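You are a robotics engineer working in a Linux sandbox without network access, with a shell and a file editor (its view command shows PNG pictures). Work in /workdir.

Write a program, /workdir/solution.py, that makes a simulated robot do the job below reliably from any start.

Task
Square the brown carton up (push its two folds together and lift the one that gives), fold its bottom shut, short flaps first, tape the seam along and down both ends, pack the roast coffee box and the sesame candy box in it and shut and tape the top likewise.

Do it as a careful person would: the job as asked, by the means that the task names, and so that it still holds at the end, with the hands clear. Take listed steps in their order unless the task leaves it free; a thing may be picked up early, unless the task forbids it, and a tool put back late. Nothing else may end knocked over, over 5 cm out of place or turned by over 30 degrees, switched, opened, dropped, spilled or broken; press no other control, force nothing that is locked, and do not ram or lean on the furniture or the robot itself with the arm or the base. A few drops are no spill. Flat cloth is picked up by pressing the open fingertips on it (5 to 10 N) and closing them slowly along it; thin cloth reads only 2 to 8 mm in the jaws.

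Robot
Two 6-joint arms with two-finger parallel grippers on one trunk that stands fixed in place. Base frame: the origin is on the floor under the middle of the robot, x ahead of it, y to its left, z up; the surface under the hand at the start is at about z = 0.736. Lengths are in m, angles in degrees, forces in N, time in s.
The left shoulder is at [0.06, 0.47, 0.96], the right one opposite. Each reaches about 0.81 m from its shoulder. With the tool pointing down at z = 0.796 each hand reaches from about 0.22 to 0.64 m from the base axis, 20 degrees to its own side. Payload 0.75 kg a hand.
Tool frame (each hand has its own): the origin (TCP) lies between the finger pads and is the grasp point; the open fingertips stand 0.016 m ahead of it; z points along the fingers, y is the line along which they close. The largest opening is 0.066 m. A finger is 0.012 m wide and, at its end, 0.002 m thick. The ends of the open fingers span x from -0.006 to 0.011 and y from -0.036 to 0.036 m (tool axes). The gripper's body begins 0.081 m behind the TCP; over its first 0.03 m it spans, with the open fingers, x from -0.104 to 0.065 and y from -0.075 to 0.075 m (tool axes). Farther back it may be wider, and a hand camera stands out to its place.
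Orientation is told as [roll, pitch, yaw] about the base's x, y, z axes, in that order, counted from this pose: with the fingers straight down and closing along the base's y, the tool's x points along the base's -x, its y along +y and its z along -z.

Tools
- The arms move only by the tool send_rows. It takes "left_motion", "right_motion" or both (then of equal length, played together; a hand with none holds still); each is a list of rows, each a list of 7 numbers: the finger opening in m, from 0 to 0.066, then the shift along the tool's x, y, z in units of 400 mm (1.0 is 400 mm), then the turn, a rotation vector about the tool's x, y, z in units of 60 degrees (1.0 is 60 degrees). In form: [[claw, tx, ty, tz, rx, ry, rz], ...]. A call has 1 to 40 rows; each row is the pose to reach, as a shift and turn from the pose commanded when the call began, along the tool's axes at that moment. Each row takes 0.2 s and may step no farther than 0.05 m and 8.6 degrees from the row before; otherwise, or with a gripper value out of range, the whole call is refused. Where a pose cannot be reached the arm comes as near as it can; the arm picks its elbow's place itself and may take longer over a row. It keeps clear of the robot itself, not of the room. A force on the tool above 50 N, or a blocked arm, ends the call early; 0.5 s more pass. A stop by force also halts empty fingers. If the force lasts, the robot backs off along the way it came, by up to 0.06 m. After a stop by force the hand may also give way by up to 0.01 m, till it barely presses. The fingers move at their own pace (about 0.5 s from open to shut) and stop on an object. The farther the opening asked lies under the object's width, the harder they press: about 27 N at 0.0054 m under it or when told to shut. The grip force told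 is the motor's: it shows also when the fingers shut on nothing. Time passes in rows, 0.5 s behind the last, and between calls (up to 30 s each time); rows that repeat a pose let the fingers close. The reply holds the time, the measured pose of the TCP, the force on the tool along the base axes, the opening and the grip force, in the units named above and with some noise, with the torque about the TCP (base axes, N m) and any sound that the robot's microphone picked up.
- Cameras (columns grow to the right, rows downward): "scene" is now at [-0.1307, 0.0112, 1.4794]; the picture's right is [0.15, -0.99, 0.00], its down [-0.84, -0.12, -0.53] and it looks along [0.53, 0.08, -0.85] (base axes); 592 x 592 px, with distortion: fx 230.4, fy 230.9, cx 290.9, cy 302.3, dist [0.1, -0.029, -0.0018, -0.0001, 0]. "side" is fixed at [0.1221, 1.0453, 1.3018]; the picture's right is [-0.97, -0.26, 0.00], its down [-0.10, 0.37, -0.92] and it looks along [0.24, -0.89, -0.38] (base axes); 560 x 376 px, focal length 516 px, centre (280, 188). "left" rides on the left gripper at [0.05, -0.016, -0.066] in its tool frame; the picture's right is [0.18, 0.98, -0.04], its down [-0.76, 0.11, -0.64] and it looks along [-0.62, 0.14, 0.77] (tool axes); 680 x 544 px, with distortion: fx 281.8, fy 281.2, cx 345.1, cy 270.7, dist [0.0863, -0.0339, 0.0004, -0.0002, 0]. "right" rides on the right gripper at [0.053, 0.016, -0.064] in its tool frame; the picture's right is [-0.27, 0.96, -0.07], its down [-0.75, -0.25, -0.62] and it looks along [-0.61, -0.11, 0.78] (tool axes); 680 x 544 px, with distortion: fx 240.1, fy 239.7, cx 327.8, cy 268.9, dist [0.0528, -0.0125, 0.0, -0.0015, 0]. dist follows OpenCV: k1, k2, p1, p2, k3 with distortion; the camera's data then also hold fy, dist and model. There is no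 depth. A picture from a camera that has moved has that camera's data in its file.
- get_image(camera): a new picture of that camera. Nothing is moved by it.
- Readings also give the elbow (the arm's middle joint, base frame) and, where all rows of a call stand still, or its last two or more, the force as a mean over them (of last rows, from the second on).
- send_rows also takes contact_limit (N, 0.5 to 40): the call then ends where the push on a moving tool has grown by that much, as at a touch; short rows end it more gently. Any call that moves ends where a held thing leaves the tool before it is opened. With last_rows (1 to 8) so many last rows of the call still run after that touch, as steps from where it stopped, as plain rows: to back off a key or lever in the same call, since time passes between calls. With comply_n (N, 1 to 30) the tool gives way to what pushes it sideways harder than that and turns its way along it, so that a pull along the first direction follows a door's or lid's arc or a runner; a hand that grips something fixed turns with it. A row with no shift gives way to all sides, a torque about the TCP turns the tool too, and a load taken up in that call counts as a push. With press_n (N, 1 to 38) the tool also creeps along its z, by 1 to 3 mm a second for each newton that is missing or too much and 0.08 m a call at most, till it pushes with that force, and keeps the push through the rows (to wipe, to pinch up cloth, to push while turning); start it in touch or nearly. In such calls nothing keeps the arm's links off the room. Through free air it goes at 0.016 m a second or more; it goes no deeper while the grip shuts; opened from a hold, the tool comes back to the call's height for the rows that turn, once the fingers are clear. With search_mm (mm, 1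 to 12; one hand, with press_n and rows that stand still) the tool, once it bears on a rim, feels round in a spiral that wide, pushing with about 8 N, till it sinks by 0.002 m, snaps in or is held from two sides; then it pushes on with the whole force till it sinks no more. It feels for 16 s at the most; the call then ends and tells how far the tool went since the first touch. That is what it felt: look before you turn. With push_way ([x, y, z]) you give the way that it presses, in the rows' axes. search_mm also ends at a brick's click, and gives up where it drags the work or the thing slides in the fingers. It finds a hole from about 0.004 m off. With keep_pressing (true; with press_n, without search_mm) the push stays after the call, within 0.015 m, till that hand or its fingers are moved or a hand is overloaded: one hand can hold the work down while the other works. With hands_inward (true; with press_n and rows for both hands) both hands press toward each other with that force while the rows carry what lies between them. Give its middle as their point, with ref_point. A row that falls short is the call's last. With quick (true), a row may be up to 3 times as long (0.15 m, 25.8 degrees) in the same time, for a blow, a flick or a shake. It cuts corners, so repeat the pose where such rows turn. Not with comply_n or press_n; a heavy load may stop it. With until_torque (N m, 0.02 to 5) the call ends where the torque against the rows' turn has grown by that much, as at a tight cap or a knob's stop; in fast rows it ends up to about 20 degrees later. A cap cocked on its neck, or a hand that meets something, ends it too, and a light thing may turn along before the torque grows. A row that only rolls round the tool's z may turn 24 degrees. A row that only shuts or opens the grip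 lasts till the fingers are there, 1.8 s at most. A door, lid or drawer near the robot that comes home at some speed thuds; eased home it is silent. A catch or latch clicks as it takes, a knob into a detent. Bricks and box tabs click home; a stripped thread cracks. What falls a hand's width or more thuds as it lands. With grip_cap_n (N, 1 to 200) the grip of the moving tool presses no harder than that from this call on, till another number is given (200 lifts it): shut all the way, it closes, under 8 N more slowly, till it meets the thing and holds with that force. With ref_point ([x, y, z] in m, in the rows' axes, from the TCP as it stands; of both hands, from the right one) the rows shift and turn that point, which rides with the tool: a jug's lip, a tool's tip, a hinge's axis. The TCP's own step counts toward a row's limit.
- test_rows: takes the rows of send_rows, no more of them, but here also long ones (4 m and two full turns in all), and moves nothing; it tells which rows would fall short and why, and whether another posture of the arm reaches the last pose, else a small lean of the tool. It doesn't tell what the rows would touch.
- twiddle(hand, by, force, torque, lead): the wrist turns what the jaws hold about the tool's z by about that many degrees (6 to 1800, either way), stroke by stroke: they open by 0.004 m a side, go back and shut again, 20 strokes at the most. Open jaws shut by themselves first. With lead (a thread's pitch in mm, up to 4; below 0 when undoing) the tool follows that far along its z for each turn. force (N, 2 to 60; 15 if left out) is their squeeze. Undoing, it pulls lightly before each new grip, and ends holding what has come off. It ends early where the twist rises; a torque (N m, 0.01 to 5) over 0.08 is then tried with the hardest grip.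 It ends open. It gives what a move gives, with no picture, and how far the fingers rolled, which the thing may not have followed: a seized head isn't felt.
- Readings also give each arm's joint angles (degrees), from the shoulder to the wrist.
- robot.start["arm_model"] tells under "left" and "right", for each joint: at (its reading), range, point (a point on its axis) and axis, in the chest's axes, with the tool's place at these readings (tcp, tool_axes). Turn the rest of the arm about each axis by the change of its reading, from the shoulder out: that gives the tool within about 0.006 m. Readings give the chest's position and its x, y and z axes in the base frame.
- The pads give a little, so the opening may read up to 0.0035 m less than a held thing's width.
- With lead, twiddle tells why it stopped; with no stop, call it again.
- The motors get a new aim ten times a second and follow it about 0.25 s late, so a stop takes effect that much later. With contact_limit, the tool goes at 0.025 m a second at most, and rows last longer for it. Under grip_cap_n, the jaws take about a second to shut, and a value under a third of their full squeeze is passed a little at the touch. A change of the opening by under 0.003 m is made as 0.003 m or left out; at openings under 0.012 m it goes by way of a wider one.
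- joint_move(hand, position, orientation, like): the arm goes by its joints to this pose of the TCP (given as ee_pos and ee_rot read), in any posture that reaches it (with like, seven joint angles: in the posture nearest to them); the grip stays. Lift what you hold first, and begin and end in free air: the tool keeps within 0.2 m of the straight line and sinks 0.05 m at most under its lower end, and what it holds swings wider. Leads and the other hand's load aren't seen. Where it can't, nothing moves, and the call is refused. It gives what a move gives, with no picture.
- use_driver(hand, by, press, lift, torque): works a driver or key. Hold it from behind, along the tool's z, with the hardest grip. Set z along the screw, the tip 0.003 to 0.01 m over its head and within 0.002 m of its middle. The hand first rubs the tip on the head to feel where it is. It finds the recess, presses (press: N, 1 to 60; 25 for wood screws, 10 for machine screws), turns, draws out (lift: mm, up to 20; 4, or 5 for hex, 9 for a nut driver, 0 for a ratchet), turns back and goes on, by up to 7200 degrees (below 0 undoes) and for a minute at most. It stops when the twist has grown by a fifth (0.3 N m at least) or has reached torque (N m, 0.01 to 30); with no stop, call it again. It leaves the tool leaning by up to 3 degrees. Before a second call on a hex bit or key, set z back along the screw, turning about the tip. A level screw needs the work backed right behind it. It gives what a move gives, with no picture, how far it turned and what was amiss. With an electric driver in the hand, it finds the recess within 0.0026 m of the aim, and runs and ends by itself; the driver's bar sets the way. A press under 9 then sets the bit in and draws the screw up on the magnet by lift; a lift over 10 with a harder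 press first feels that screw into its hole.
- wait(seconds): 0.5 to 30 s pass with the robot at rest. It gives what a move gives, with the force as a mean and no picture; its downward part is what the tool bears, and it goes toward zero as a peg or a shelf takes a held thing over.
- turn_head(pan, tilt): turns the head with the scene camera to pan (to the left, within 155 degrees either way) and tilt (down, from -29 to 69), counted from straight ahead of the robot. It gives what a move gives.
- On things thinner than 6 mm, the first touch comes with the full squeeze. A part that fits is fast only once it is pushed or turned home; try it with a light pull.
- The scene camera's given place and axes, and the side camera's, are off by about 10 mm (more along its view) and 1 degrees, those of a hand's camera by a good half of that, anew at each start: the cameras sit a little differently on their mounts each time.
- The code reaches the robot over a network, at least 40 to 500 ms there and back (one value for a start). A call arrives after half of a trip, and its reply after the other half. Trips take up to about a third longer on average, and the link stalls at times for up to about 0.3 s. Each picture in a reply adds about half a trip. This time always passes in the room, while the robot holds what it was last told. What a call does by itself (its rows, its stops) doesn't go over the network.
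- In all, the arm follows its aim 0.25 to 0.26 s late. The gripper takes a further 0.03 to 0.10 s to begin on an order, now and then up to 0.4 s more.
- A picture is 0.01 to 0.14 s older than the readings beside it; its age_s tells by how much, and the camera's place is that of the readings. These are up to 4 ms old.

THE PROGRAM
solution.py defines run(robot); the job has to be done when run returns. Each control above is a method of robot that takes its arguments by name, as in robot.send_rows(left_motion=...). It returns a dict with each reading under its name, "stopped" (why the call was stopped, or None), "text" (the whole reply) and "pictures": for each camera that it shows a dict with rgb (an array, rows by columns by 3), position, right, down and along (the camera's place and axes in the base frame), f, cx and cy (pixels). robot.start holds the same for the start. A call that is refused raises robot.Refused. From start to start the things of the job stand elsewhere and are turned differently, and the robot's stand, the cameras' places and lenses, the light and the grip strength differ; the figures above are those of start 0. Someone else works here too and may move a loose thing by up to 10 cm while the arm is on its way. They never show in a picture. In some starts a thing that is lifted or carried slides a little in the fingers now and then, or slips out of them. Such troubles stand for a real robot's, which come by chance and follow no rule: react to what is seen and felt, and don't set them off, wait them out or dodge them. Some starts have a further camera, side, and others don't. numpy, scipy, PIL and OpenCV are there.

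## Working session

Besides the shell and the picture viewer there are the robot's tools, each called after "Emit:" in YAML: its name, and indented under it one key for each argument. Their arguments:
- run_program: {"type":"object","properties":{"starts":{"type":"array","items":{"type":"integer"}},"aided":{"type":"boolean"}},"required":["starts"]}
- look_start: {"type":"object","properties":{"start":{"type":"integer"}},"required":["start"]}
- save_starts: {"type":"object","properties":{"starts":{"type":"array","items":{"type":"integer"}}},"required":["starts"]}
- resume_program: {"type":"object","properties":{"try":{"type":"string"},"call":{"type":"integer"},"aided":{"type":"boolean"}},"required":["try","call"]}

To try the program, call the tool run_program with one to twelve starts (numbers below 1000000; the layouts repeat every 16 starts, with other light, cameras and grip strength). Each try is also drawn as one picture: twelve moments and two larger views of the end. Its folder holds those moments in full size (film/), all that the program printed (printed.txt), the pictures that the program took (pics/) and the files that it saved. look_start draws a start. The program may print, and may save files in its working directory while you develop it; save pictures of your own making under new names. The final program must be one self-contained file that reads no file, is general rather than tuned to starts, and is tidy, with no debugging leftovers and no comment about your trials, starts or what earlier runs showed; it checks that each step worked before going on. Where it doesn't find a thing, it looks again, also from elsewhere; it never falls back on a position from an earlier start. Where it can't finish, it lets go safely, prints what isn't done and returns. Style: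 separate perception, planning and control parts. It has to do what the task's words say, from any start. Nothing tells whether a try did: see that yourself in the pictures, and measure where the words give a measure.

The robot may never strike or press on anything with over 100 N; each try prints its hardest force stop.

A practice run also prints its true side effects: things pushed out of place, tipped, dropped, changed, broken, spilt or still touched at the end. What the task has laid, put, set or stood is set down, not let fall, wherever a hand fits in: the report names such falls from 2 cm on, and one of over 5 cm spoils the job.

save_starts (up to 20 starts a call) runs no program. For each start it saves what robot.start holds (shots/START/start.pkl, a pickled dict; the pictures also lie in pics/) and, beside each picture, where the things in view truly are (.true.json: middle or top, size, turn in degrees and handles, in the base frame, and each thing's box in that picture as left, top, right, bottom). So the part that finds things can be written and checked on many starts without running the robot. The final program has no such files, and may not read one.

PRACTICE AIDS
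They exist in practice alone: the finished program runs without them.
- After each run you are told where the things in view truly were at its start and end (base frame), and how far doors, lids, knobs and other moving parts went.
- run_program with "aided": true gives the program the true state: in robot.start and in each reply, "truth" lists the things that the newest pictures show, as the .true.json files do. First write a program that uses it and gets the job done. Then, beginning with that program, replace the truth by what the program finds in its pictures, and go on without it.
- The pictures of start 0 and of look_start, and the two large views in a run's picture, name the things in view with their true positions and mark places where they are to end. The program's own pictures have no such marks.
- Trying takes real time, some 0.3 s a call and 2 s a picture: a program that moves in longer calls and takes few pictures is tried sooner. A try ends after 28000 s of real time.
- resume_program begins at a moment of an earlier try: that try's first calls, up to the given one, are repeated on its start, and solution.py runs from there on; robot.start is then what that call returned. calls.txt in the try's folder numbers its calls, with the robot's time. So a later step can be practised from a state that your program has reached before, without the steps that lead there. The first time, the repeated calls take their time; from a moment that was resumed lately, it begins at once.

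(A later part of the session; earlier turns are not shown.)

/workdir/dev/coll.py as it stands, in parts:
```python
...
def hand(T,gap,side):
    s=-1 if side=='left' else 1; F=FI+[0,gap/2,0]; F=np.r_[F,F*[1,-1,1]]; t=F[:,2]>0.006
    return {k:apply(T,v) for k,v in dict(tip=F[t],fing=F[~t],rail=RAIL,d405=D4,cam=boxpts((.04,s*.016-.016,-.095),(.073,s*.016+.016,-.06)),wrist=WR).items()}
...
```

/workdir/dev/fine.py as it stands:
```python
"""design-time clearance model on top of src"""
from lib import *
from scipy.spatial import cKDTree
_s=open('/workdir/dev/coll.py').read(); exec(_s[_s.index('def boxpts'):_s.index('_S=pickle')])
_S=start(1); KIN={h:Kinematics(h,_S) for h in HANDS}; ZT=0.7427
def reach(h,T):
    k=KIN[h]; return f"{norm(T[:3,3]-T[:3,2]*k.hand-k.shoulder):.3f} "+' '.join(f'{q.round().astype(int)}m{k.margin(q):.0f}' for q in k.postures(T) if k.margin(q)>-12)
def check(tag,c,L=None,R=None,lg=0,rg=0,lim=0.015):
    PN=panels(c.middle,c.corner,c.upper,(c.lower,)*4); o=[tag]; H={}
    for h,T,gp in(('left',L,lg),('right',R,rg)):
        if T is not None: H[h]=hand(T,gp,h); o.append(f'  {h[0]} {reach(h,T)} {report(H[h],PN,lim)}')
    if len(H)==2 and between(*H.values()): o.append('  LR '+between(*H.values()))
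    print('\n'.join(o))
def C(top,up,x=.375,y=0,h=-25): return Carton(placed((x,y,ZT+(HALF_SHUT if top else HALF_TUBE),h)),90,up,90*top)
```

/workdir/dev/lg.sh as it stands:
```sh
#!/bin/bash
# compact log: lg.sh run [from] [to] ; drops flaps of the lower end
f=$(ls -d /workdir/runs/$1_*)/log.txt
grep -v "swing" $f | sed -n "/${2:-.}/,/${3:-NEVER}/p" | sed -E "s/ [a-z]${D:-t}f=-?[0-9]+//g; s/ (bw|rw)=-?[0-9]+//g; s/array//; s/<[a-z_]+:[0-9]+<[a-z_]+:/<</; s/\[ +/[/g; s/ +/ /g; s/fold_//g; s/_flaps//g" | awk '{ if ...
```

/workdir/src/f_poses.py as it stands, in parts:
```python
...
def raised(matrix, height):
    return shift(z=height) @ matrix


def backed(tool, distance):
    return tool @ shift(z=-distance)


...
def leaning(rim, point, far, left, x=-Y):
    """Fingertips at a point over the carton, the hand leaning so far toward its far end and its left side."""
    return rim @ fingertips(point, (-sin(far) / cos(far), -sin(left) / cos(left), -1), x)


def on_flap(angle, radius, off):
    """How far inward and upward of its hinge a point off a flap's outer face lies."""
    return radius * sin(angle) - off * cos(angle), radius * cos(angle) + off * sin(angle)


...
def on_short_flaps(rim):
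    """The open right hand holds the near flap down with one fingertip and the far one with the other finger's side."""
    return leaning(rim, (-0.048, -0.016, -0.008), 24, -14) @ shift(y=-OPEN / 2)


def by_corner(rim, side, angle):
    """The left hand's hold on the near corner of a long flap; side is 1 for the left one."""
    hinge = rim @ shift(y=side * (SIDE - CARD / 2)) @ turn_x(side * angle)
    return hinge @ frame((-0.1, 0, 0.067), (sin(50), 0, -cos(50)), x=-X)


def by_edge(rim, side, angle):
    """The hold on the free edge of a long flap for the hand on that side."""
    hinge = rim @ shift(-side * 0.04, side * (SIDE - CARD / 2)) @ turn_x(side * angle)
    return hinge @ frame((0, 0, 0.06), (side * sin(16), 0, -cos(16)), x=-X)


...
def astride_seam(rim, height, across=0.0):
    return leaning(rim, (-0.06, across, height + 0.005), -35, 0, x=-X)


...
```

Emit:
resume_program:
  try: "060_start1"
  call: 294
  aided: true

```text
start 1: the program ran to its end; ended at 430 s after 59 calls; force stops 0; side effects: none; picture: runs/061_start1/film.png
truly, at the start (base frame, m): brown carton middle [0.355, -0.009, 0.745], turned -109.0 degrees; roast coffee box middle [0.574, 0.076, 0.774], turned 138.0 degrees; brown carton inside top [0.313, 0.005, 0.821], turned -109.0 degrees; sesame candy box middle [0.395, 0.201, 0.764], turned 95.0 degrees; brown carton back wall middle [0.307, -0.152, 0.754], turned to 178.0 degrees (shut 90.0, open 0.0); brown carton back top flap middle [0.392, -0.18, 0.754], turned to 0.0 degrees (shut 90.0, open 0.0); brown carton back bottom flap middle [0.223, -0.123, 0.754], turned to 0.0 degrees (shut 90.0, open 0.0); brown carton front top flap middle [0.439, -0.038, 0.745], turned to 0.0 degrees (shut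 90.0, open 0.0); brown carton left wall middle [0.366, 0.024, 0.751], turned to 2.0 degrees (shut 90.0, open 0.0); brown carton front bottom flap middle [0.271, 0.019, 0.745], turned to 0.0 degrees (shut 90.0, open 0.0); brown carton left top flap middle [0.447, -0.003, 0.751], turned to 0.0 degrees (shut 90.0, open 0.0); brown carton left bottom flap middle [0.286, 0.051, 0.751], turned to 0.0 degrees (shut 90.0, open 0.0); red tape gun middle [0.488, -0.407, 0.772], turned 14.0 degrees
truly, at the end (base frame, m): brown carton middle [0.369, -0.109, 0.869], turned -9.0 degrees; roast coffee box middle [0.35, 0.374, 0.774], turned 162.0 degrees; brown carton inside top [0.381, -0.033, 0.914], turned -9.0 degrees; sesame candy box middle [0.529, 0.463, 0.764], turned 180.0 degrees; red tape gun middle [0.488, -0.407, 0.772], turned 14.0 degrees
truly, parts that move: brown carton back wall turns from 90 (shut) to 0 (open) degrees: 178 at the start, 89.8 to 178 on the way, 92.1 at the end; brown carton back top flap turns from 90 (shut) to 0 (open) degrees: 0 at the start, -1.7 to 0.9 on the way, -0.2 at the end; brown carton back bottom flap turns from 90 (shut) to 0 (open) degrees: 0 at the start, -23.6 to 55.3 on the way, 26.6 at the end; brown carton front top flap turns from 90 (shut) to 0 (open) degrees: 0 at the start, -0.7 to 2 on the way, 0.7 at the end; brown carton left wall turns from 90 (shut) to 0 (open) degrees: 2 at the start, 2 to 90.2 on the way, 87.9 at the end; brown carton front bottom flap turns from 90 (shut) to 0 (open) degrees: 0 at the start, -82.7 to 3 on the way, -11.6 at the end; brown carton left top flap turns from 90 (shut) to 0 (open) degrees: 0 at the start, 0 to 0 on the way, -0 at the end; brown carton left bottom flap turns from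 90 (shut) to 0 (open) degrees: 0 at the start, -0.4 to 112.1 on the way, 79.8 at the end
resumed dq [np.float64(0.0), np.float64(0.0)]
FAIL long Failure('the left hand cannot reach [ 0.28 -0.03  0.93]') 353 [420, 395, 318, 97, 19]
```

```bash
cd /workdir; dev/lg.sh 061 | tail -50; ls runs/061_start1
```

```text
resumed dq [np.float64(0.0), np.float64(0.0)]
== long
298 see_carton [take:319<<406] [0.381 0.001 0.869] h-26.2 tilt0 c88 [96 96 -47 -9] err [0 1 1][5 -2 1][2 0 1][2 -1 1] | bbf=-10 fbf=-47 lbf=94 lw=90 rbf=99 sup [0.84] 0.5s
 299 360s [take:322<<406] l [301 143 1013] lag[0 -1 1] F[0 1 1] g45.3 ; (([344, -68, 868]), -27.0, 90) bbf=-10 fbf=-47 lbf=94 lw=90 rbf=99
 301 362s [take:322<<406] l [330 123 987] lag[0 1 -1] F[-3 4 0] g45.3 ; (([344, -68, 868]), -27.0, 90) bbf=-10 fbf=-47 lbf=94 lw=90 rbf=99
 303 363s [pinch:310<<395] l [332 121 987] lag[-2 2 -1] F[-1 2 -1] g2.4 ; (([345, -68, 868]), -26.0, 90) bbf=-10 fbf=-47 lbf=94 lw=89 rbf=98
 305 367s [crease:397<long:406] l [301 62 959] lag[-1 1 -3] F[1 4 2] g2.4 ; (([345, -69, 868]), -26.0, 90) bbf=55 fbf=-47 lbf=94 lw=90 rbf=98
 308 372s [crease:399<long:406] l [309 81 977] lag[1 0 -1] F[1 -7 0] g2.4 ; (([346, -68, 868]), -26.0, 90) bbf=32 fbf=-47 lbf=94 lw=90 rbf=98
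 310 374s [crease:400<long:406] l [309 80 978] lag[1 1 -2] F[-1 1 -1] g25.5 ; (([346, -68, 868]), -26.0, 90) bbf=29 fbf=-47 lbf=94 lw=90 rbf=98
 312 375s [crease:401<long:406] l [263 80 1007] lag[0 2 -1] F[0 -1 -3] g25.5 ; (([346, -68, 868]), -26.0, 90) bbf=29 fbf=-47 lbf=94 lw=90 rbf=98
315 see_carton [crease:402<long:406] [0.381 -0.001 0.869] h-25.7 tilt0 c88 [96 96 -46 33] err [0 -1 1][6 -4 1][3 -1 1][2 -4 1] | bbf=29 fbf=-47 lbf=94 lw=90 rbf=98 sup [0.84] 0.2s
 317 380s [long:409] l [308 59 990] lag[-1 -1 1] F[1 -1 2] g65.4
 318 382s [long:409] l [304 44 982] lag[-3 -1 -4] F[-1 7 1] g65.7
 319 383s [long:409] l [299 36 968] lag[-2 0 -4] F[0 4 4] g65.7
 320 384s [long:409] l [294 35 948] lag[1 -2 3] F[2 2 5] g65.7
 321 385s [long:409] l [293 33 938] lag[2 0 -1] F[1 0 5] g65.7
 322 385s [long:409] l [293 33 936] lag[3 1 1] F[-1 3 6] g65.7
 324 392s [long:413] r [387 -46 1041] lag[-1 0 1] F[-8 -7 -4] g39.9
 326 399s [long:415] l [301 47 1034] lag[0 0 -1] F[-1 0 -3] g65.4
331 see_carton [take:319<<418] [0.384 -0.03 0.869] h-7.6 tilt0 c86 [88 88 -46 52] err [-1 -1 1][1 0 1][2 -2 1][4 -2 1] | bbf=28 fbf=-47 lbf=80 lw=88 rbf=88 sup [0.81] 0.5s
335 see_carton [take:319<<418] [0.383 -0.031 0.869] h-7.5 tilt0 c85 [88 87 -46 51] err [-2 -2 1][1 -2 1][1 0 1][4 -2 1] | bbf=28 fbf=-47 lbf=80 lw=88 rbf=88 sup [0.85] 0.5s
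 336 412s [take:322<<418] r [415 -187 991] lag[1 -1 1] F[2 0 2] g45.0 ; (([370, -105, 868]), -8.0, 90) bbf=28 fbf=-47 lbf=80 lw=88 rbf=88
 338 414s [take:322<<418] r [408 -154 961] lag[0 -1 0] F[0 0 2] g45.0 ; (([370, -105, 868]), -8.0, 90) bbf=28 fbf=-47 lbf=80 lw=88 rbf=88
 340 415s [pinch:310<<395] r [407 -154 961] lag[0 -1 0] F[0 1 4] g2.4 ; (([370, -105, 868]), -8.0, 90) bbf=28 fbf=-47 lbf=80 lw=88 rbf=88
 342 419s [crease:397<long:418] r [414 -107 980] lag[-1 -1 0] F[-9 -8 -3] g2.4 ; (([371, -105, 870]), -9.0, 91) bbf=27 fbf=3 lbf=80 lw=88 rbf=88
 345 423s [crease:399<long:418] r [411 -123 980] lag[0 0 -1] F[8 6 2] g2.4 ; (([370, -108, 869]), -9.0, 90) bbf=27 fbf=-10 lbf=80 lw=88 rbf=88
 347 425s [crease:400<long:418] r [411 -123 980] lag[1 0 -1] F[1 1 0] g25.2 ; (([369, -108, 868]), -9.0, 90) bbf=27 fbf=-12 lbf=80 lw=88 rbf=88
 349 426s [crease:401<long:418] r [425 -133 1031] lag[0 -1 0] F[-7 -5 -4] g25.2 ; (([369, -108, 868]), -9.0, 90) bbf=27 fbf=-12 lbf=80 lw=88 rbf=88
352 see_carton [crease:402<long:418] [0.384 -0.034 0.869] h-8.5 tilt0 c86 [88 86 -10 51] err [-1 -2 1][2 -4 1][4 -3 1][2 -1 1] | bbf=27 fbf=-12 lbf=80 lw=88 rbf=88 sup [0.91] 0.2s
FAIL long Failure('the left hand cannot reach [0.28 -0.03 0.93]') 353 [420, 395, 318, 97, 19]
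calls.txt
film
film.png
log.txt
pics
printed.txt
solution.py
v298_carton.pkl
v298_carton.png
v315_carton.pkl
v315_carton.png
v331_carton.pkl
v331_carton.png
v335_carton.pkl
v335_carton.png
v352_carton.pkl
v352_carton.png
```

View /workdir/runs/061_start1/film.png

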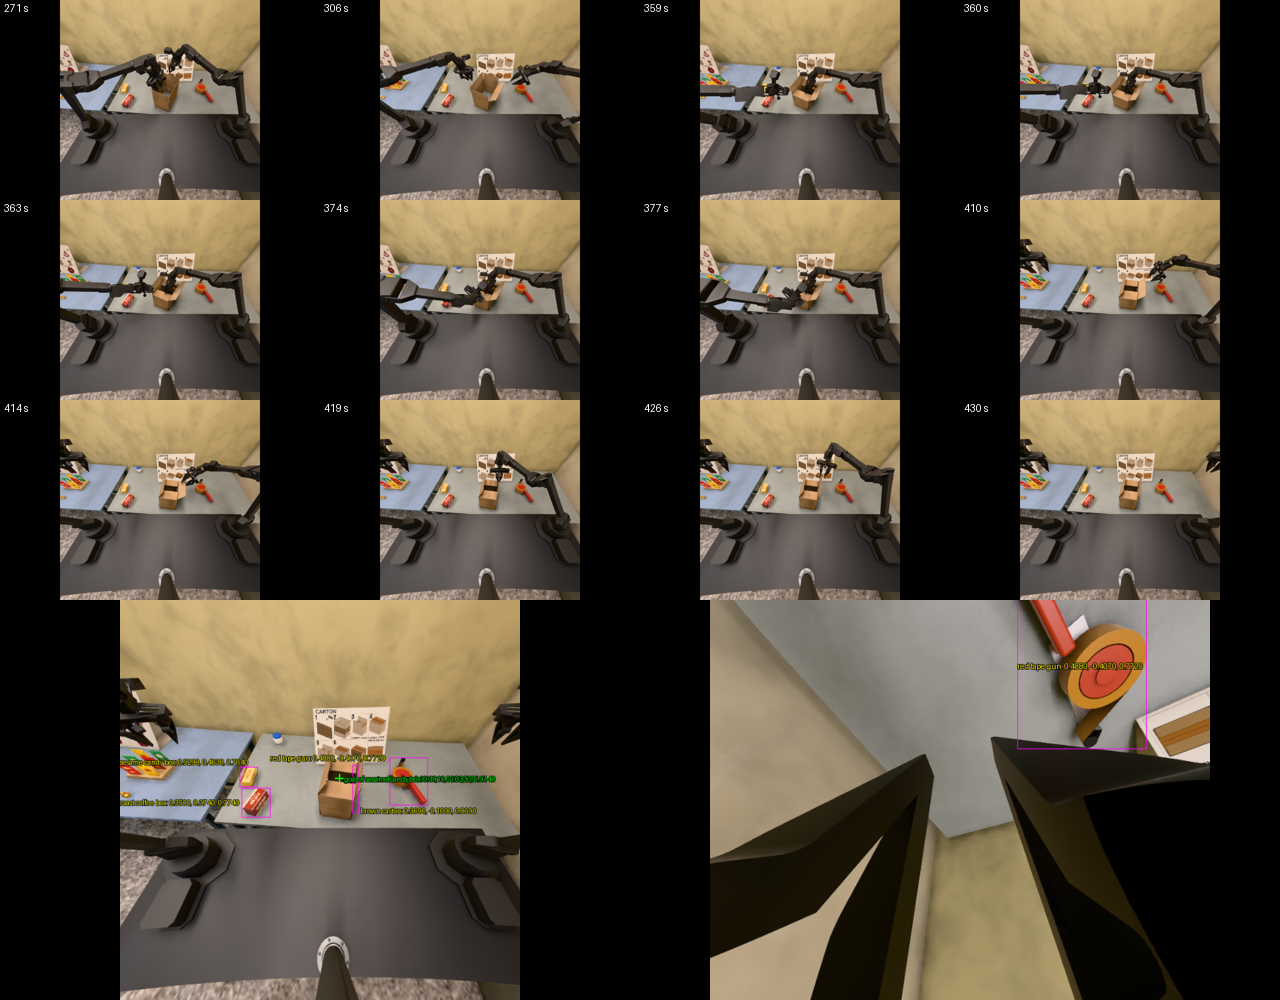

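```bash
cd /workdir/dev; python3 - <<'EOF'
from fine import *
for top in (0,1):
  for a in (-12,30,58,70,78,84):
    c=C(top,(87,89,-47,a)); W=on_short_flaps(c.rim)
    check(f'{top} {a}',c,L=by_corner(c.rim,1,a),lg=.004,R=W if a<=58 else None,rg=OPEN)
  c=C(top,(87,89,-47,58))
  for T in (raised(W,.02),raised(W,.04),backed(raised(W,.04),.05)): check('leave',c,L=by_corner(c.rim,1,58),lg=.004,R=T,rg=OPEN)
  for a in (-47,5):
    c=C(top,(87,89,a,78)); check('unsplay',c,L=by_corner(c.rim,1,78),lg=.004,R=by_edge(c.rim,-1,a),rg=.004)
EOF
```

```text
0 -12
  l 0.327 [ 62  -5 126 -62  24  93]m52 [ 62  -5 126 118 -24 -87]m52 tip-Bup -0, fing-Bup 1
  r 0.538 [ 48  37  66  28  73 -22]m33 [  48   37   66 -152  -73  158]m17 tip-Lup -2, fing-Lup -0, fing-Rup -2, cam-Fup 5
0 30
  l 0.411 [ 79  14 106 -64  64  72]m56 [  79   14  106  116  -64 -108]m41 tip-Bup 0, fing-Bup 1
  r 0.538 [ 48  37  66  28  73 -22]m33 [  48   37   66 -152  -73  158]m17 tip-Lup -2, fing-Lup -0, fing-Rup -2, d405-Bup 14, cam-Fup 5
0 58
  l 0.451 [ 84  29  95 -71  82  59]m41 [  84   29   95  109  -82 -121]m23 tip-Bup 0, fing-Bup 1
  r 0.538 [ 48  37  66  28  73 -22]m33 [  48   37   66 -152  -73  158]m17 tip-Lup -2, fing-Lup -0, fing-Rup -2, fing-Bup 14, cam-Fup 5
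0 70
  l 0.462 [ 85  36  92 -75  89  54]m34 [  85   36   92  105  -89 -126]m16 tip-Lup 13, tip-Bup 0, fing-L 11, fing-Lup 10, fing-Bup 1, d405-Fup -1
0 78
  l 0.468 [ 85  40  90 -78  93  50]m30 [  85   40   90  102  -93 -130]m12 tip-L 11, tip-Lup 5, tip-Bup 0, fing-L 1, fing-Lup -0, fing-Bup 1, d405-Fup -2
0 84
  l 0.471 [ 86  43  89 -80  95  47]m27 [  86   43   89  100  -95 -133]m10 tip-L 8, tip-Lup -1, tip-Bup -0, fing-L -2, fing-Lup -2, fing-Bup 1, d405-Fup -1
leave
  l 0.451 [ 84  29  95 -71  82  59]m41 [  84   29   95  109  -82 -121]m23 tip-Bup 0, fing-Bup 1
  r 0.543 [ 48  36  64  27  75 -21]m34 [  48   36   64 -153  -75  159]m16 tip-Lup 10, tip-Rup 13, fing-Rup 2, fing-Bup 12
leave
  l 0.451 [ 84  29  95 -71  82  59]m41 [  84   29   95  109  -82 -121]m23 tip-Bup 0, fing-Bup 1
  r 0.549 [ 48  36  61  27  78 -19]m34 [  48   36   61 -153  -78  161]m14 fing-Bup 15
leave
  l 0.451 [ 84  29  95 -71  82  59]m41 [  84   29   95  109  -82 -121]m23 tip-Bup 0, fing-Bup 1
  r 0.560 [ 45  34  56  27  86 -18]m36 [  45   34   56 -153  -86  162]m13 
unsplay
  l 0.468 [ 85  40  90 -78  93  50]m30 [  85   40   90  102  -93 -130]m12 tip-L 11, tip-Lup 5, tip-Bup 0, fing-L 1, fing-Lup -0, fing-Bup 1, d405-Fup -2
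  r 0.373 [ 34   7 115  62  43   9]m63 [  34    7  115 -118  -43 -171]m4 tip-Fup -0, fing-Fup 1
unsplay
  l 0.468 [ 85  40  90 -78  93  50]m30 [  85   40   90  102  -93 -130]m12 tip-L 11, tip-Lup 5, tip-Bup 0, fing-L 1, fing-Lup -0, fing-Bup 1
  r 0.576 [ 45  39  47  14 103  73]m23 [  45   39   47 -166 -103 -107]m2 tip-Fup -0, fing-Fup 1
1 -12
  l 0.300 [  62    5  132 -101   21  135]m40 [ 62   5 132  79 -21 -45]m46 tip-Bup -0, fing-Bup 1
  r 0.524 [ 48  43  71  30  63 -28]m27 [  48   43   71 -150  -63  152]m23 tip-Lup -2, fing-Lup -0, fing-Rup -2, cam-Fup 5
1 30
  l 0.393 [ 79  22 110 -71  59  86]m48 [ 79  22 110 109 -59 -94]m46 tip-Bup -0, fing-Bup 1
  r 0.524 [ 48  43  71  30  63 -28]m27 [  48   43   71 -150  -63  152]m23 tip-Lup -2, fing-Lup -0, fing-Rup -2, d405-Bup 14, cam-Fup 5
1 58
  l 0.446 [ 84  38  96 -73  79  69]m32 [  84   38   96  107  -79 -111]m26 tip-Bup 0, fing-Bup 1, rail-plate 7
  r 0.524 [ 48  43  71  30  63 -28]m27 [  48   43   71 -150  -63  152]m23 tip-Lup -2, fing-Lup -0, fing-Rup -2, fing-Bup 14, cam-Fup 5
1 70
  l 0.464 [ 85  45  91 -75  86  62]m25 [  85   45   91  105  -86 -118]m19 tip-Lup 13, tip-Bup 0, fing-L 11, fing-Lup 10, fing-Bup 1, rail-plate -1, d405-Fup -1, cam-plate 6
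1 78
  l 0.474 [ 85  50  88 -78  91  58]m20 [  85   50   88  102  -91 -122]m14 tip-L 11, tip-Lup 5, tip-Bup -0, fing-L 1, fing-Lup -0, fing-Bup 1, rail-plate 2, d405-Fup -2, cam-plate -4, wrist-plate 11
1 84
  l 0.480 [ 86  53  86 -80  94  55]m17 [  86   53   86  100  -94 -125]m11 tip-L 8, tip-Lup -1, tip-Bup -0, fing-L -2, fing-Lup -2, fing-Bup 1, rail-plate 5, d405-Fup -1, d405-plate 10, cam-plate -3, wrist-plate -6
leave
  l 0.446 [ 84  38  96 -73  79  69]m32 [  84   38   96  107  -79 -111]m26 tip-Bup 0, fing-Bup 1, rail-plate 7
  r 0.527 [ 48  41  70  29  66 -26]m29 [  48   41   70 -151  -66  154]m21 tip-Lup 10, tip-Rup 13, fing-Rup 2, fing-Bup 12
leave
  l 0.446 [ 84  38  96 -73  79  69]m32 [  84   38   96  107  -79 -111]m26 tip-Bup 0, fing-Bup 1, rail-plate 7
  r 0.530 [ 48  40  69  29  68 -25]m30 [  48   40   69 -151  -68  155]m20 fing-Bup 15
leave
  l 0.446 [ 84  38  96 -73  79  69]m32 [  84   38   96  107  -79 -111]m26 tip-Bup 0, fing-Bup 1, rail-plate 7
  r 0.536 [ 45  36  67  28  74 -24]m34 [  45   36   67 -152  -74  156]m19 
unsplay
  l 0.474 [ 85  50  88 -78  91  58]m20 [  85   50   88  102  -91 -122]m14 tip-L 11, tip-Lup 5, tip-Bup -0, fing-L 1, fing-Lup -0, fing-Bup 1, rail-plate 2, d405-Fup -2, cam-plate -4, wrist-plate 11
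  r 0.354 [ 34  16 120  78  38 -11]m54 [  34   16  120 -102  -38  169]m6 tip-Fup -0, fing-Fup 1
unsplay
  l 0.474 [ 85  50  88 -78  91  58]m20 [  85   50   88  102  -91 -122]m14 tip-L 11, tip-Lup 5, tip-Bup -0, fing-L 1, fing-Lup -0, fing-Bup 1, rail-plate 2, cam-plate -4, wrist-plate 11
  r 0.553 [45 41 59 13 90 70]m29 [  45   41   59 -167  -90 -110]m8 tip-Fup -0, fing-Fup 1
```

```bash
cd /workdir/dev; grep -n "^def " steps.py; sed -n '/^def shut2/,/^def [a-z]*3/p' steps.py | head -70; sed -n '/^def fold2/,/^def fold3/p' steps.py
```

```text
3:def st(g,tag): scene(g,tag); print(tag,g.n,g.angles(),brief(g.thing('brown carton')),g.L.force.round().astype(int),g.R.force.round().astype(int),g.err())
4:def lean(S,p,a,b,x): return S@tip(p,(-np.tan(np.radians(a)),-np.tan(np.radians(b)),-1),x=x)@shift(-0.0025)
5:def pinch(S,th,s,p,y=0.01): return S@shift(s*0.11)@turn_z(th-90)@frame((s*0.002,y,0.087),(0,-sin(p),-cos(p)),x=-Y)
6:def lying(C,th): return C@shift(0.075*cos(th),0,0.004+0.075*sin(th))@turn_x(90)
7:def open_up(g,C):
26:def stand_up(g,C,x=0.37,yaw=-25):
36:def fold(g,S):
44:def fold2(g,S):
50:def fold3(g,S):
64:def gun(p,d,phi):
66:def turn_over(g,C,F=10):
80:def splay(g,C):
88:def pack(g,C,name,u,B):
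95:def take_gun(g,N):
103:def tape(g,S,H,end=58,down=0.046):
124:def side(S,b,s,L,u=0.06,head=12):
128:def face(S,b,r,L,u=0.06,head=12):
131:def shut(g,S,splayed=False):
145:def cage(S,b,r,d,u=0.015,head=9):
148:def shut2(g,S):
162:def pinch2(S,th,s,p,y=0.0,z=0.107): return S@shift(s*0.11)@turn_z(th-90)@frame((s*0.002,y,z),(0,-sin(p),-cos(p)),x=-Y)
163:def open2(g,C):
177:def stand2(g):
def shut2(g,S):
    u,v=S[:3,0],S[:3,1]; W=lean(S,(0.048,0.017,-0.008),-24,16,-Y)@shift(0,0.033)
    g.go(right=[shift(0,0,0.05)@g.R.aim,lean(S,(0.14,-0.04,0.11),15,-45,-Y)],rf=0*Z,speed=0.08); g.go(W,[shift(0,0,0.08)@cage(S,-50,0.1,35,u=0.08),cage(S,-40,0.085,12)],rg=0.066,turn=35); st(g,'taken')
    g.firm(W,[cage(S,*w) for w in((-15,.068,6),(0,.067,8),(12,.065,19),(25,.063,32))],speed=0.05,most=7); st(g,'long25')
    g.firm(W,[cage(S,*w) for w in((38,.061,42),(50,.058,48))],speed=0.05,most=7); st(g,'long50')
    g.firm(W,[cage(S,*w) for w in((63,.052,48),(76,.046,46),(90,.043,44))],speed=0.05,most=7,rf=-5*Z); st(g,'long90')
    g.ease(); g.go(rf=-26*Z); g.go(right=[cage(S,90,0.033,33),cage(S,90,0.024,24)],speed=0.04); st(g,'eased')
    g.go([lean(S,(0,0.02,0.04),0,16,-Y),lean(S,(-0.02,0.04,0.11),-10,22,-Y)],lg=0.04,speed=0.08); g.save('one',S=S)
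    def Ll(b,r,u=0): return lean(S,(u,0.077+0.004-r*sin(b)+0.002*cos(b)-0.033,r*cos(b)+0.005*sin(b)),-35,0,-X)
    g.go(shift(0,0,0.05)@Ll(-25,0.06),lg=0.066,turn=35); g.go(Ll(-25,0.064))
    g.firm([Ll(b,0.064) for b in(-2,8,18,30,45)],speed=0.05,most=7); st(g,'second45')
    g.firm([Ll(60,0.058),Ll(75,0.05),Ll(90,0.046)],speed=0.05,most=9); st(g,'second90'); g.ease(); g.go(lf=-14*Z); g.go(Ll(90,0.046,-0.06),speed=0.04); g.go(lf=-28*Z); st(g,'both')
    g.go(rf=0*Z); g.go(right=shift(0,-0.1,0.05)@g.R.aim); st(g,'held')

def pinch2(S,th,s,p,y=0.0,z=0.107): return S@shift(s*0.11)@turn_z(th-90)@frame((s*0.002,y,z),(0,-sin(p),-cos(p)),x=-Y)
def open2(g,C):
    u=C[:3,0]
    def K(s,x,z,t): return C@tip((x,0,z),(-s*sin(t),0,-cos(t)),x=-Y)@shift(-0.0025)
    def A(th,d=0,t=38): return K(1,0.11+0.15*cos(th)+0.0016+d,0.004+0.15*sin(th)-0.0012+0.0025*sin(th),t)
    g.jump('left',K(-1,-0.13,0.06,38)); g.jump('right',K(1,0.28,0.06,38))
    g.go(K(-1,-0.125,0.003,38),A(2,0.012),speed=0.06,lg=0,rg=0)
    g.go(K(-1,-0.1116,0.003,38),A(2),speed=0.03)
    g.go(lf=5*u,rf=-5*u); g.go(right=shift(0,0,0.02)@A(2),speed=0.03)
    for F in(11,14,17,20,24):
        g.go(lf=F*u,rf=-F*u); print(F,g.err(),g.angles())
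        if g.thing('brown carton back wall')['now']<176: break
    g.go(K(-1,-0.1116,0.004,44),[A(t) for t in(20,30,40)],speed=0.04,lf=6*u,rf=-6*u); st(g,'th40')
    g.go(right=[A(th,0,45) for th in(50,60,70,80,88)],speed=0.06,lf=1*u,rf=-1*u); st(g,'th88'); g.go(rf=-6*Z)
    g.go([K(-1,-0.14,0.01,44),K(-1,-0.2,0.15,60)],speed=0.12,lf=0*u,lg=0.05); st(g,'pressed')
def stand2(g):
    t=g.thing('brown carton'); C=shift(*t['centre'][:2],zt)@turn_z(t['yaw']); th=g.thing('brown carton left wall')['now']
    if th<10: C,th=shift(.4,.04,zt)@turn_z(-100),90
    H=lambda S,th:pinch2(S,th,-1,38,0.018); T=H(lying(C,th),th)
    g.jump('left',shift(0,0.08,0.03)@T@shift(0,0,-0.06)); g.go([T@shift(0,0,-0.06),T],speed=0.08); g.go(lg=0,hold=2); st(g,'lpinch')
    g.go(rf=0*Z); g.go(right=[shift(*C[:3,0]*0.04)@shift(0,0,0.01)@g.R.aim,shift(*C[:3,0]*0.13)@shift(0,0,0.1)@g.R.aim],speed=0.06); st(g,'roff')
    E=shift(0.37,0,zt+0.127); B=H(E@turn_z(-35),55)
    for f,z in((0.1,0.02),(0.3,0.04),(0.5,0.045),(0.7,0.04),(0.9,0.025),(1,0.012)): g.go(shift(0,0,z)@blend(T,B,f),speed=0.08); st(g,f'up{int(f*10)}')
    g.go(B,speed=0.04); st(g,'stood'); g.save('stood')
    S,th,P=standing(g); S=S@shift(0,0,0.127)
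    if th<10: S,th=E@turn_z(-35),55
    G=lambda S,th:pinch2(S,th,1,-25,0.01,0.103); T=G(S,th)
    g.go(rg=0.05); g.jump('right',shift(0,-0.06,0)@T@shift(0,0,-0.06)); g.go(right=[T@shift(0,0,-0.06),T]); g.go(rg=0,hold=2); st(g,'pinched')
    def both(W,**k): g.go([H(*w) for w in W],[G(*w) for w in W],**k)
    U=shift(0,0,0.004)@E
    both([(U@turn_z(-60),100),(U@turn_z(-85),125),(U@turn_z(-95),148)],speed=0.08); st(g,'over'); g.wait(15)
    both([(U@turn_z(-85),125),(U@turn_z(-60),100),(U@turn_z(-25),90),(E@turn_z(-25),90)],speed=0.08); st(g,'yawed')
    g.go(lg=0.02,hold=1); g.go(pinch(E@turn_z(-25),90,-1,12)); g.go(lg=0,rg=0.04,hold=2); g.go(right=shift(0,0,0.06)@g.R.aim); st(g,'square'); g.save('square')
def fold2(g,S):
    def Rs(a,r,v=-0.01): return lean(S,(0.112-r*sin(a)+0.004*cos(a),v,-0.004+r*cos(a)+0.004*sin(a)),20+a/20,-45+a/4,-Y)
    g.firm(lean(S,(0,0.015,-0.011),0,16,-Y),speed=0.03,again=1); st(g,'centred'); g.ease('right')
    g.go(right=[Rs(95,0.035),shift(0,0,0.03)@Rs(85,0.02),lean(S,(0.14,-0.04,0.09),15,-45,-Y),lean(S,(0.1,-0.16,0.09),10,-55,-Y)],speed=0.08); st(g,'taken')
    def Rl(b,r=0.058): return lean(S,(0.015,-0.077+r*sin(b)-0.005*cos(b),r*cos(b)+0.007*sin(b)),0,-55,-Y)
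    g.go(right=[Rl(-65,0.08),Rl(-45),Rl(-25)],speed=0.06); g.firm(g.L.aim,[Rl(-12),Rl(-2)],speed=0.04,most=6); g.save('wedged',S=S)
def fold3(g,S):
```

```bash
cd /workdir/dev; python3 - <<'EOF'
from fine import *
def on_long_flap(rim, side, angle, radius, off=.003):
    inward, up = on_flap(angle, radius, off)
    return leaning(rim, (-side*0.02, side*(0.077-inward), up), 0, side*np.clip(90-angle,35,72), x=-X)
for top in (0,1):
  for a in (15,30,45,58,75,90):
    c=C(top,(95,98,-47,max(a,30))); W=on_short_flaps(c.rim)
    check(f'{top} {a}',c,L=on_long_flap(c.rim,1,a,.06),lg=0,R=W,rg=OPEN)
  L=on_long_flap(c.rim,1,90,.055)
  c=C(top,(90,90,5,90)); check('unsplay',c,L=L,R=by_edge(c.rim,-1,5),rg=.004)
  for a in (-30,-10,20,50,70,90):
    c=C(top,(90,90,max(a,-10),90)); check(f'second {a}',c,L=L,R=on_long_flap(c.rim,-1,a,.055))
  R=on_long_flap(c.rim,-1,90,.045)
  check('astride',C(top,(90,90,90,50)),L=astride_seam(c.rim,.06),lg=OPEN,R=R)
  check('astride',c,L=astride_seam(c.rim,0),lg=OPEN,R=R)
EOF
```

```text
0 15
  l 0.475 [ 28  30  88  75  79 -26]m40 [  28   30   88 -105  -79  154]m21 
  r 0.538 [ 48  37  66  28  73 -22]m33 [  48   37   66 -152  -73  158]m17 tip-Lup -2, fing-Lup 9, fing-Rup -2, d405-Bup 14, cam-Fup 5
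0 30
  l 0.486 [ 32  28  85  64  73 -17]m42 [  32   28   85 -116  -73  163]m12 tip-Bup 1, fing-Bup 13
  r 0.538 [ 48  37  66  28  73 -22]m33 [  48   37   66 -152  -73  158]m17 tip-Lup -2, fing-Lup 9, fing-Rup -2, d405-Bup 14, cam-Fup 5
  LR fing/d405 16
0 45
  l 0.503 [38 27 79 47 70 -3]m43 [  38   27   79 -133  -70  177]m-2 tip-Bup 1, fing-Bup 13
  r 0.538 [ 48  37  66  28  73 -22]m33 [  48   37   66 -152  -73  158]m17 tip-Lup -2, fing-Lup 9, fing-Rup -2, cam-Fup 5
  LR fing/d405 4, rail/d405 18
0 58
  l 0.517 [42 28 74 36 70  7]m42 [  42   28   74 -144  -70 -173]m2 tip-Bup 1, fing-Bup 13
  r 0.538 [ 48  37  66  28  73 -22]m33 [  48   37   66 -152  -73  158]m17 tip-Lup -2, fing-Lup 9, fing-Rup -2, fing-Bup 14, cam-Fup 5
  LR fing/d405 2, rail/d405 1, d405/d405 9
0 75
  l 0.514 [43 30 75 36 68  6]m40 [  43   30   75 -144  -68 -174]m1 tip-Bup 0, fing-Bup 10
  r 0.538 [ 48  37  66  28  73 -22]m33 [  48   37   66 -152  -73  158]m17 tip-Lup -2, fing-Lup 9, fing-Rup -2, fing-Bup 3, cam-Fup 5
  LR fing/d405 10, rail/d405 1, d405/d405 1
0 90
  l 0.510 [43 31 76 37 66  5]m39 [  43   31   76 -143  -66 -175]m-0 tip-Lup 15, tip-Bup -0, fing-Bup 7
  r 0.538 [ 48  37  66  28  73 -22]m33 [  48   37   66 -152  -73  158]m17 tip-Lup -2, tip-Bup 10, fing-Lup 9, fing-Rup -2, fing-Bup 4, cam-Fup 5
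  LR fing/d405 14, rail/rail 18, rail/d405 0, d405/d405 0
unsplay
  l 0.509 [42 30 77 37 66  4]m40 [  42   30   77 -143  -66 -176]m-1 tip-Lup 11, tip-Bup -0, fing-Lup 12, fing-Bup 7
  r 0.576 [ 45  39  47  14 103  73]m23 [  45   39   47 -166 -103 -107]m2 tip-Fup -0, fing-Fup 1
second -30
  l 0.509 [42 30 77 37 66  4]m40 [  42   30   77 -143  -66 -176]m-1 tip-Lup 11, tip-Bup -0, fing-Lup 12, fing-Bup 7
  r 0.280 [ 41   2 136 139  36 -63]m36 [ 41   2 136 -41 -36 117]m42 
second -10
  l 0.509 [42 30 77 37 66  4]m40 [  42   30   77 -143  -66 -176]m-1 tip-Lup 11, tip-Bup -0, fing-Lup 12, fing-Bup 7
  r 0.297 [ 43   3 132 139  33 -61]m36 [ 43   3 132 -41 -33 119]m46 tip-Fup 0, fing-Fup 8
second 20
  l 0.509 [42 30 77 37 66  4]m40 [  42   30   77 -143  -66 -176]m-1 tip-Lup 11, tip-Bup -0, fing-Lup 12, fing-Bup 7
  r 0.327 [ 45   7 126 137  28 -58]m38 [ 45   7 126 -43 -28 122]m52 tip-Fup 1, fing-Fup 13
second 50
  l 0.509 [42 30 77 37 66  4]m40 [  42   30   77 -143  -66 -176]m-1 tip-Lup 11, tip-Bup -0, fing-Lup 12, fing-Bup 7
  r 0.431 [ 49  12 100  21  30  60]m58 [  49   12  100 -159  -30 -120]m16 tip-Fup 1, fing-Fup 13
second 70
  l 0.509 [42 30 77 37 66  4]m40 [  42   30   77 -143  -66 -176]m-1 tip-Lup 11, tip-Bup -0, fing-Lup 12, fing-Bup 7
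  r 0.452 [50 17 95 15 35 65]m53 [  50   17   95 -165  -35 -115]m10 tip-Fup 0, fing-Fup 11
second 90
  l 0.509 [42 30 77 37 66  4]m40 [  42   30   77 -143  -66 -176]m-1 tip-Lup 11, tip-Bup -0, fing-Lup 12, fing-Bup 7
  r 0.450 [50 19 95 16 33 64]m51 [  50   19   95 -164  -33 -116]m11 tip-Rup 10, tip-Fup -0, fing-Rup 12, fing-Fup 7
astride
  l 0.468 [ 69  14  90 -30  53  57]m56 [  69   14   90  150  -53 -123]m25 
  r 0.441 [50 17 98 17 32 63]m53 [  50   17   98 -163  -32 -117]m12 tip-Rup 10, tip-Fup -0, fing-Rup 12, fing-Fup 7
  LR tip/cam 14, fing/cam 12
astride
  l 0.445 [ 69  18  97 -35  44  65]m52 [  69   18   97  145  -44 -115]m30 tip-Lup 4, tip-Fup -0, tip-Bup -0, fing-Lup 12, fing-Fup 8, fing-Bup 8
  r 0.441 [50 17 98 17 32 63]m53 [  50   17   98 -163  -32 -117]m12 tip-Rup 10, tip-Fup -0, fing-Rup 12, fing-Fup 7
1 15
  l 0.467 [ 28  38  90  77  77 -37]m32 [  28   38   90 -103  -77  143]m28 
  r 0.524 [ 48  43  71  30  63 -28]m27 [  48   43   71 -150  -63  152]m23 tip-Lup -2, fing-Lup 9, fing-Rup -2, d405-Bup 14, cam-Fup 5
1 30
  l 0.472 [ 32  35  89  67  69 -27]m35 [  32   35   89 -113  -69  153]m22 tip-Bup 1, fing-Bup 13
  r 0.524 [ 48  43  71  30  63 -28]m27 [  48   43   71 -150  -63  152]m23 tip-Lup -2, fing-Lup 9, fing-Rup -2, d405-Bup 14, cam-Fup 5
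  LR fing/d405 16
1 45
  l 0.485 [ 38  33  85  51  63 -12]m37 [  38   33   85 -129  -63  168]m7 tip-Bup 1, fing-Bup 13
  r 0.524 [ 48  43  71  30  63 -28]m27 [  48   43   71 -150  -63  152]m23 tip-Lup -2, fing-Lup 9, fing-Rup -2, cam-Fup 5
  LR fing/d405 4, rail/d405 18
1 58
  l 0.497 [42 33 81 39 61 -1]m37 [  42   33   81 -141  -61  179]m-4 tip-Bup 1, fing-Bup 13
  r 0.524 [ 48  43  71  30  63 -28]m27 [  48   43   71 -150  -63  152]m23 tip-Lup -2, fing-Lup 9, fing-Rup -2, fing-Bup 14, cam-Fup 5
  LR fing/d405 2, rail/d405 1, d405/d405 9
1 75
  l 0.497 [43 35 81 40 59 -2]m35 [  43   35   81 -140  -59  178]m-3 tip-Bup 0, fing-Bup 10
  r 0.524 [ 48  43  71  30  63 -28]m27 [  48   43   71 -150  -63  152]m23 tip-Lup -2, fing-Lup 9, fing-Rup -2, fing-Bup 3, cam-Fup 5
  LR fing/d405 10, rail/d405 1, d405/d405 1
1 90
  l 0.495 [43 36 82 40 57 -3]m34 [  43   36   82 -140  -57  177]m-2 tip-Lup 15, tip-Bup -0, fing-Bup 7
  r 0.524 [ 48  43  71  30  63 -28]m27 [  48   43   71 -150  -63  152]m23 tip-Lup -2, tip-Bup 10, fing-Lup 9, fing-Rup -2, fing-Bup 4, cam-Fup 5
  LR fing/d405 14, rail/rail 18, rail/d405 0, d405/d405 0
unsplay
  l 0.494 [42 36 82 41 57 -4]m34 [  42   36   82 -139  -57  176]m-1 tip-Lup 11, tip-Bup -0, fing-Lup 12, fing-Bup 7
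  r 0.553 [45 41 59 13 90 70]m29 [  45   41   59 -167  -90 -110]m8 tip-Fup -0, fing-Fup 1
second -30
  l 0.494 [42 36 82 41 57 -4]m34 [  42   36   82 -139  -57  176]m-1 tip-Lup 11, tip-Bup -0, fing-Lup 12, fing-Bup 7
  r 0.270 [ 41  17 138 150  50 -77]m25 [ 41  17 138 -30 -50 103]m40 
second -10
  l 0.494 [42 36 82 41 57 -4]m34 [  42   36   82 -139  -57  176]m-1 tip-Lup 11, tip-Bup -0, fing-Lup 12, fing-Bup 7
  r 0.286 [ 43  17 135 150  46 -75]m25 [ 43  17 135 -30 -46 105]m43 tip-Fup 0, fing-Fup 8
second 20
  l 0.494 [42 36 82 41 57 -4]m34 [  42   36   82 -139  -57  176]m-1 tip-Lup 11, tip-Bup -0, fing-Lup 12, fing-Bup 7
  r 0.315 [ 45  19 129 150  40 -73]m25 [ 45  19 129 -30 -40 107]m49 tip-Fup 1, fing-Fup 13
second 50
  l 0.494 [42 36 82 41 57 -4]m34 [  42   36   82 -139  -57  176]m-1 tip-Lup 11, tip-Bup -0, fing-Lup 12, fing-Bup 7
  r 0.409 [ 49  19 106  34  18  45]m51 [  49   19  106 -146  -18 -135]m29 tip-Fup 1, fing-Fup 13
second 70
  l 0.494 [42 36 82 41 57 -4]m34 [  42   36   82 -139  -57  176]m-1 tip-Lup 11, tip-Bup -0, fing-Lup 12, fing-Bup 7
  r 0.432 [ 50  24 100  22  24  58]m46 [  50   24  100 -158  -24 -122]m17 tip-Fup 0, fing-Fup 11
second 90
  l 0.494 [42 36 82 41 57 -4]m34 [  42   36   82 -139  -57  176]m-1 tip-Lup 11, tip-Bup -0, fing-Lup 12, fing-Bup 7
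  r 0.433 [ 50  26 100  24  21  55]m44 [  50   26  100 -156  -21 -125]m19 tip-Rup 10, tip-Fup -0, fing-Rup 12, fing-Fup 7
astride
  l 0.440 [ 69  19  98 -36  42  67]m51 [  69   19   98  144  -42 -113]m31 
  r 0.423 [ 50  25 103  26  20  53]m45 [  50   25  103 -154  -20 -127]m21 tip-Rup 10, tip-Fup -0, fing-Rup 12, fing-Fup 7
  LR tip/cam 14, fing/cam 12
astride
  l 0.427 [ 69  25 102 -44  35  77]m45 [  69   25  102  136  -35 -103]m39 tip-Lup 4, tip-Fup -0, tip-Bup -0, fing-Lup 12, fing-Fup 8, fing-Bup 8
  r 0.423 [ 50  25 103  26  20  53]m45 [  50   25  103 -154  -20 -127]m21 tip-Rup 10, tip-Fup -0, fing-Rup 12, fing-Fup 7
```

```bash
cd /workdir/dev; sed -n '/^def hand/,/^_S=/p' coll.py | head -40; python3 - <<'EOF'
from fine import *
def mind(A,B):
    a=np.vstack(list(A.values())); b=np.vstack(list(B.values())); return cKDTree(a).query(b)[0].min()
c=C(0,(95,98,-47,60)); W=hand(on_short_flaps(c.rim),OPEN,'right')
for nm,xx in (('-X',-X),('-Y',-Y),('+Y',Y)):
  for x0,far,ml in ((-.02,-15,45),(-.03,0,45),(-.03,-12,42),(-.03,-20,42),(-.04,-12,45),(-.03,-15,50)):
    o=[]
    for a in (30,45,58,75,90):
        inward, up = on_flap(a, .058, .003)
        T=leaning(c.rim,(x0,.077-inward,up),far,np.clip(90-a,ml,72),x=xx)
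        o.append(int(1e3*mind(hand(T,0,'left'),W)))
    print(nm,x0,far,ml,o,reach('left',T))
EOF
```

```text
def hand(T,gap,side):
    s=-1 if side=='left' else 1; F=FI+[0,gap/2,0]; F=np.r_[F,F*[1,-1,1]]; t=F[:,2]>0.006
    return {k:apply(T,v) for k,v in dict(tip=F[t],fing=F[~t],rail=RAIL,d405=D4,cam=boxpts((.04,s*.016-.016,-.095),(.073,s*.016+.016,-.06)),wrist=WR).items()}
def panels(S,th=90,up=(0,0,0,0),down=(0,0,0,0)):
    """S: centre of the walls, x along the front wall; angles: left,right,front,back"""
    e=0.075*np.array([cos(th),sin(th),0]); out={}
    for i,(n,p,a,w,h) in enumerate((('L',-0.11*X,th-90,.075,.0465),('R',0.11*X,th+90,.075,.0465),('F',-e,90,.11,.0505),('B',e,-90,.11,.0505))):
        W=S@shift(*p)@turn_z(a)@shift(-0.002); out[n]=(W,np.array([.002,w,h]))
        out[n+'up']=(W@shift(0,0,h)@turn_y(up[i])@shift(0,0,.0383),np.array([.002,w-.002,.0383]))
        out[n+'dn']=(W@shift(0,0,-h)@turn_y(-down[i])@shift(0,0,-.0383),np.array([.002,w-.002,.0383]))
    return out
def sdf(P,B,h):
    q=np.abs(apply(inverse(B),P))-h; return norm(np.maximum(q,0))+np.minimum(q.max(1),0)
def report(H,PN,lim=0.015,zt=0.7427):
    o=[]; PN=dict(PN,table=(shift(0,0,zt-1),np.ones(3)),plate=(shift(-.82,0,.8165),np.array([1,1,.0165])))
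    for k,P in H.items():
        for n,(B,h) in PN.items():
            d=sdf(P,B,h).min()
            if d<lim: o.append(f'{k}-{n} {d*1e3:.0f}')
    return ', '.join(o)
def between(A,B,lim=0.02):
    o=[]
    for k,P in A.items():
        t=cKDTree(P)
        for n,Q in B.items():
            d=t.query(Q,distance_upper_bound=lim)[0].min()
            if d<lim: o.append(f'{k}/{n} {d*1e3:.0f}')
    return ', '.join(o)
_S=pickle.load(open('/workdir/shots/1/start.pkl','rb')); KIN={h:Kinematics(_S['arm_model'][h],_S['chest position']) for h in HANDS}
-X -0.02 -15 45 [22, 16, 15, 13, 15] 0.458 [ 41  24  93  54  50 -11]m46 [  41   24   93 -126  -50  169]m6
-X -0.03 0 45 [23, 13, 8, 8, 8] 0.487 [40 29 84 50 64 -7]m41 [  40   29   84 -130  -64  173]m2
-X -0.03 -12 42 [29, 23, 21, 15, 9] 0.459 [42 23 93 49 51 -7]m47 [  42   23   93 -131  -51  173]m2
-X -0.03 -20 42 [33, 30, 29, 21, 14] 0.438 [44 20 98 52 42 -9]m50 [  44   20   98 -128  -42  171]m4
-X -0.04 -12 45 [37, 33, 29, 19, 15] 0.447 [ 41  22  96  54  51 -12]m48 [  41   22   96 -126  -51  168]m7
-X -0.03 -15 50 [30, 24, 25, 25, 24] 0.446 [ 40  24  96  62  51 -18]m46 [  40   24   96 -118  -51  162]m13
-Y -0.02 -15 45 [26, 20, 9, 0, 1] 0.456 [41 24 94 54 49 68]m46 [  41   24   94 -126  -49 -112]m46
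-Y -0.03 0 45 [26, 16, 7, 1, 4] 0.483 [40 28 85 50 63 82]m42 [  40   28   85 -130  -63  -98]m42
-Y -0.03 -12 42 [33, 20, 5, 0, 1] 0.456 [42 23 93 49 51 75]m47 [  42   23   93 -131  -51 -105]m44
-Y -0.03 -20 42 [39, 24, 13, 2, 1] 0.436 [43 20 99 52 42 67]m50 [  43   20   99 -128  -42 -113]m47
-Y -0.04 -12 45 [42, 21, 10, 0, 3] 0.444 [41 22 97 54 51 69]m48 [  41   22   97 -126  -51 -111]m48
-Y -0.03 -15 50 [35, 26, 15, 4, 5] 0.443 [40 23 97 62 51 60]m47 [  40   23   97 -118  -51 -120]m47
+Y -0.02 -15 45 [26, 17, 6, 1, 1] 0.457 [  42   24   93   54   49 -111]m46 [  42   24   93 -126  -49   69]m46
+Y -0.03 0 45 [24, 15, 4, 0, 0] 0.485 [ 40  28  85  50  63 -97]m42 [  40   28   85 -130  -63   83]m42
+Y -0.03 -12 42 [33, 17, 3, 0, 0] 0.458 [  43   23   93   49   51 -105]m47 [  43   23   93 -131  -51   75]m44
+Y -0.03 -20 42 [39, 24, 13, 2, 1] 0.437 [  44   19   99   52   42 -112]m51 [  44   19   99 -128  -42   68]m47
+Y -0.04 -12 45 [42, 20, 9, 1, 1] 0.446 [  42   22   97   54   51 -110]m48 [  42   22   97 -126  -51   70]m48
+Y -0.03 -15 50 [35, 24, 13, 2, 2] 0.444 [  40   23   97   62   51 -119]m47 [  40   23   97 -118  -51   61]m47
```

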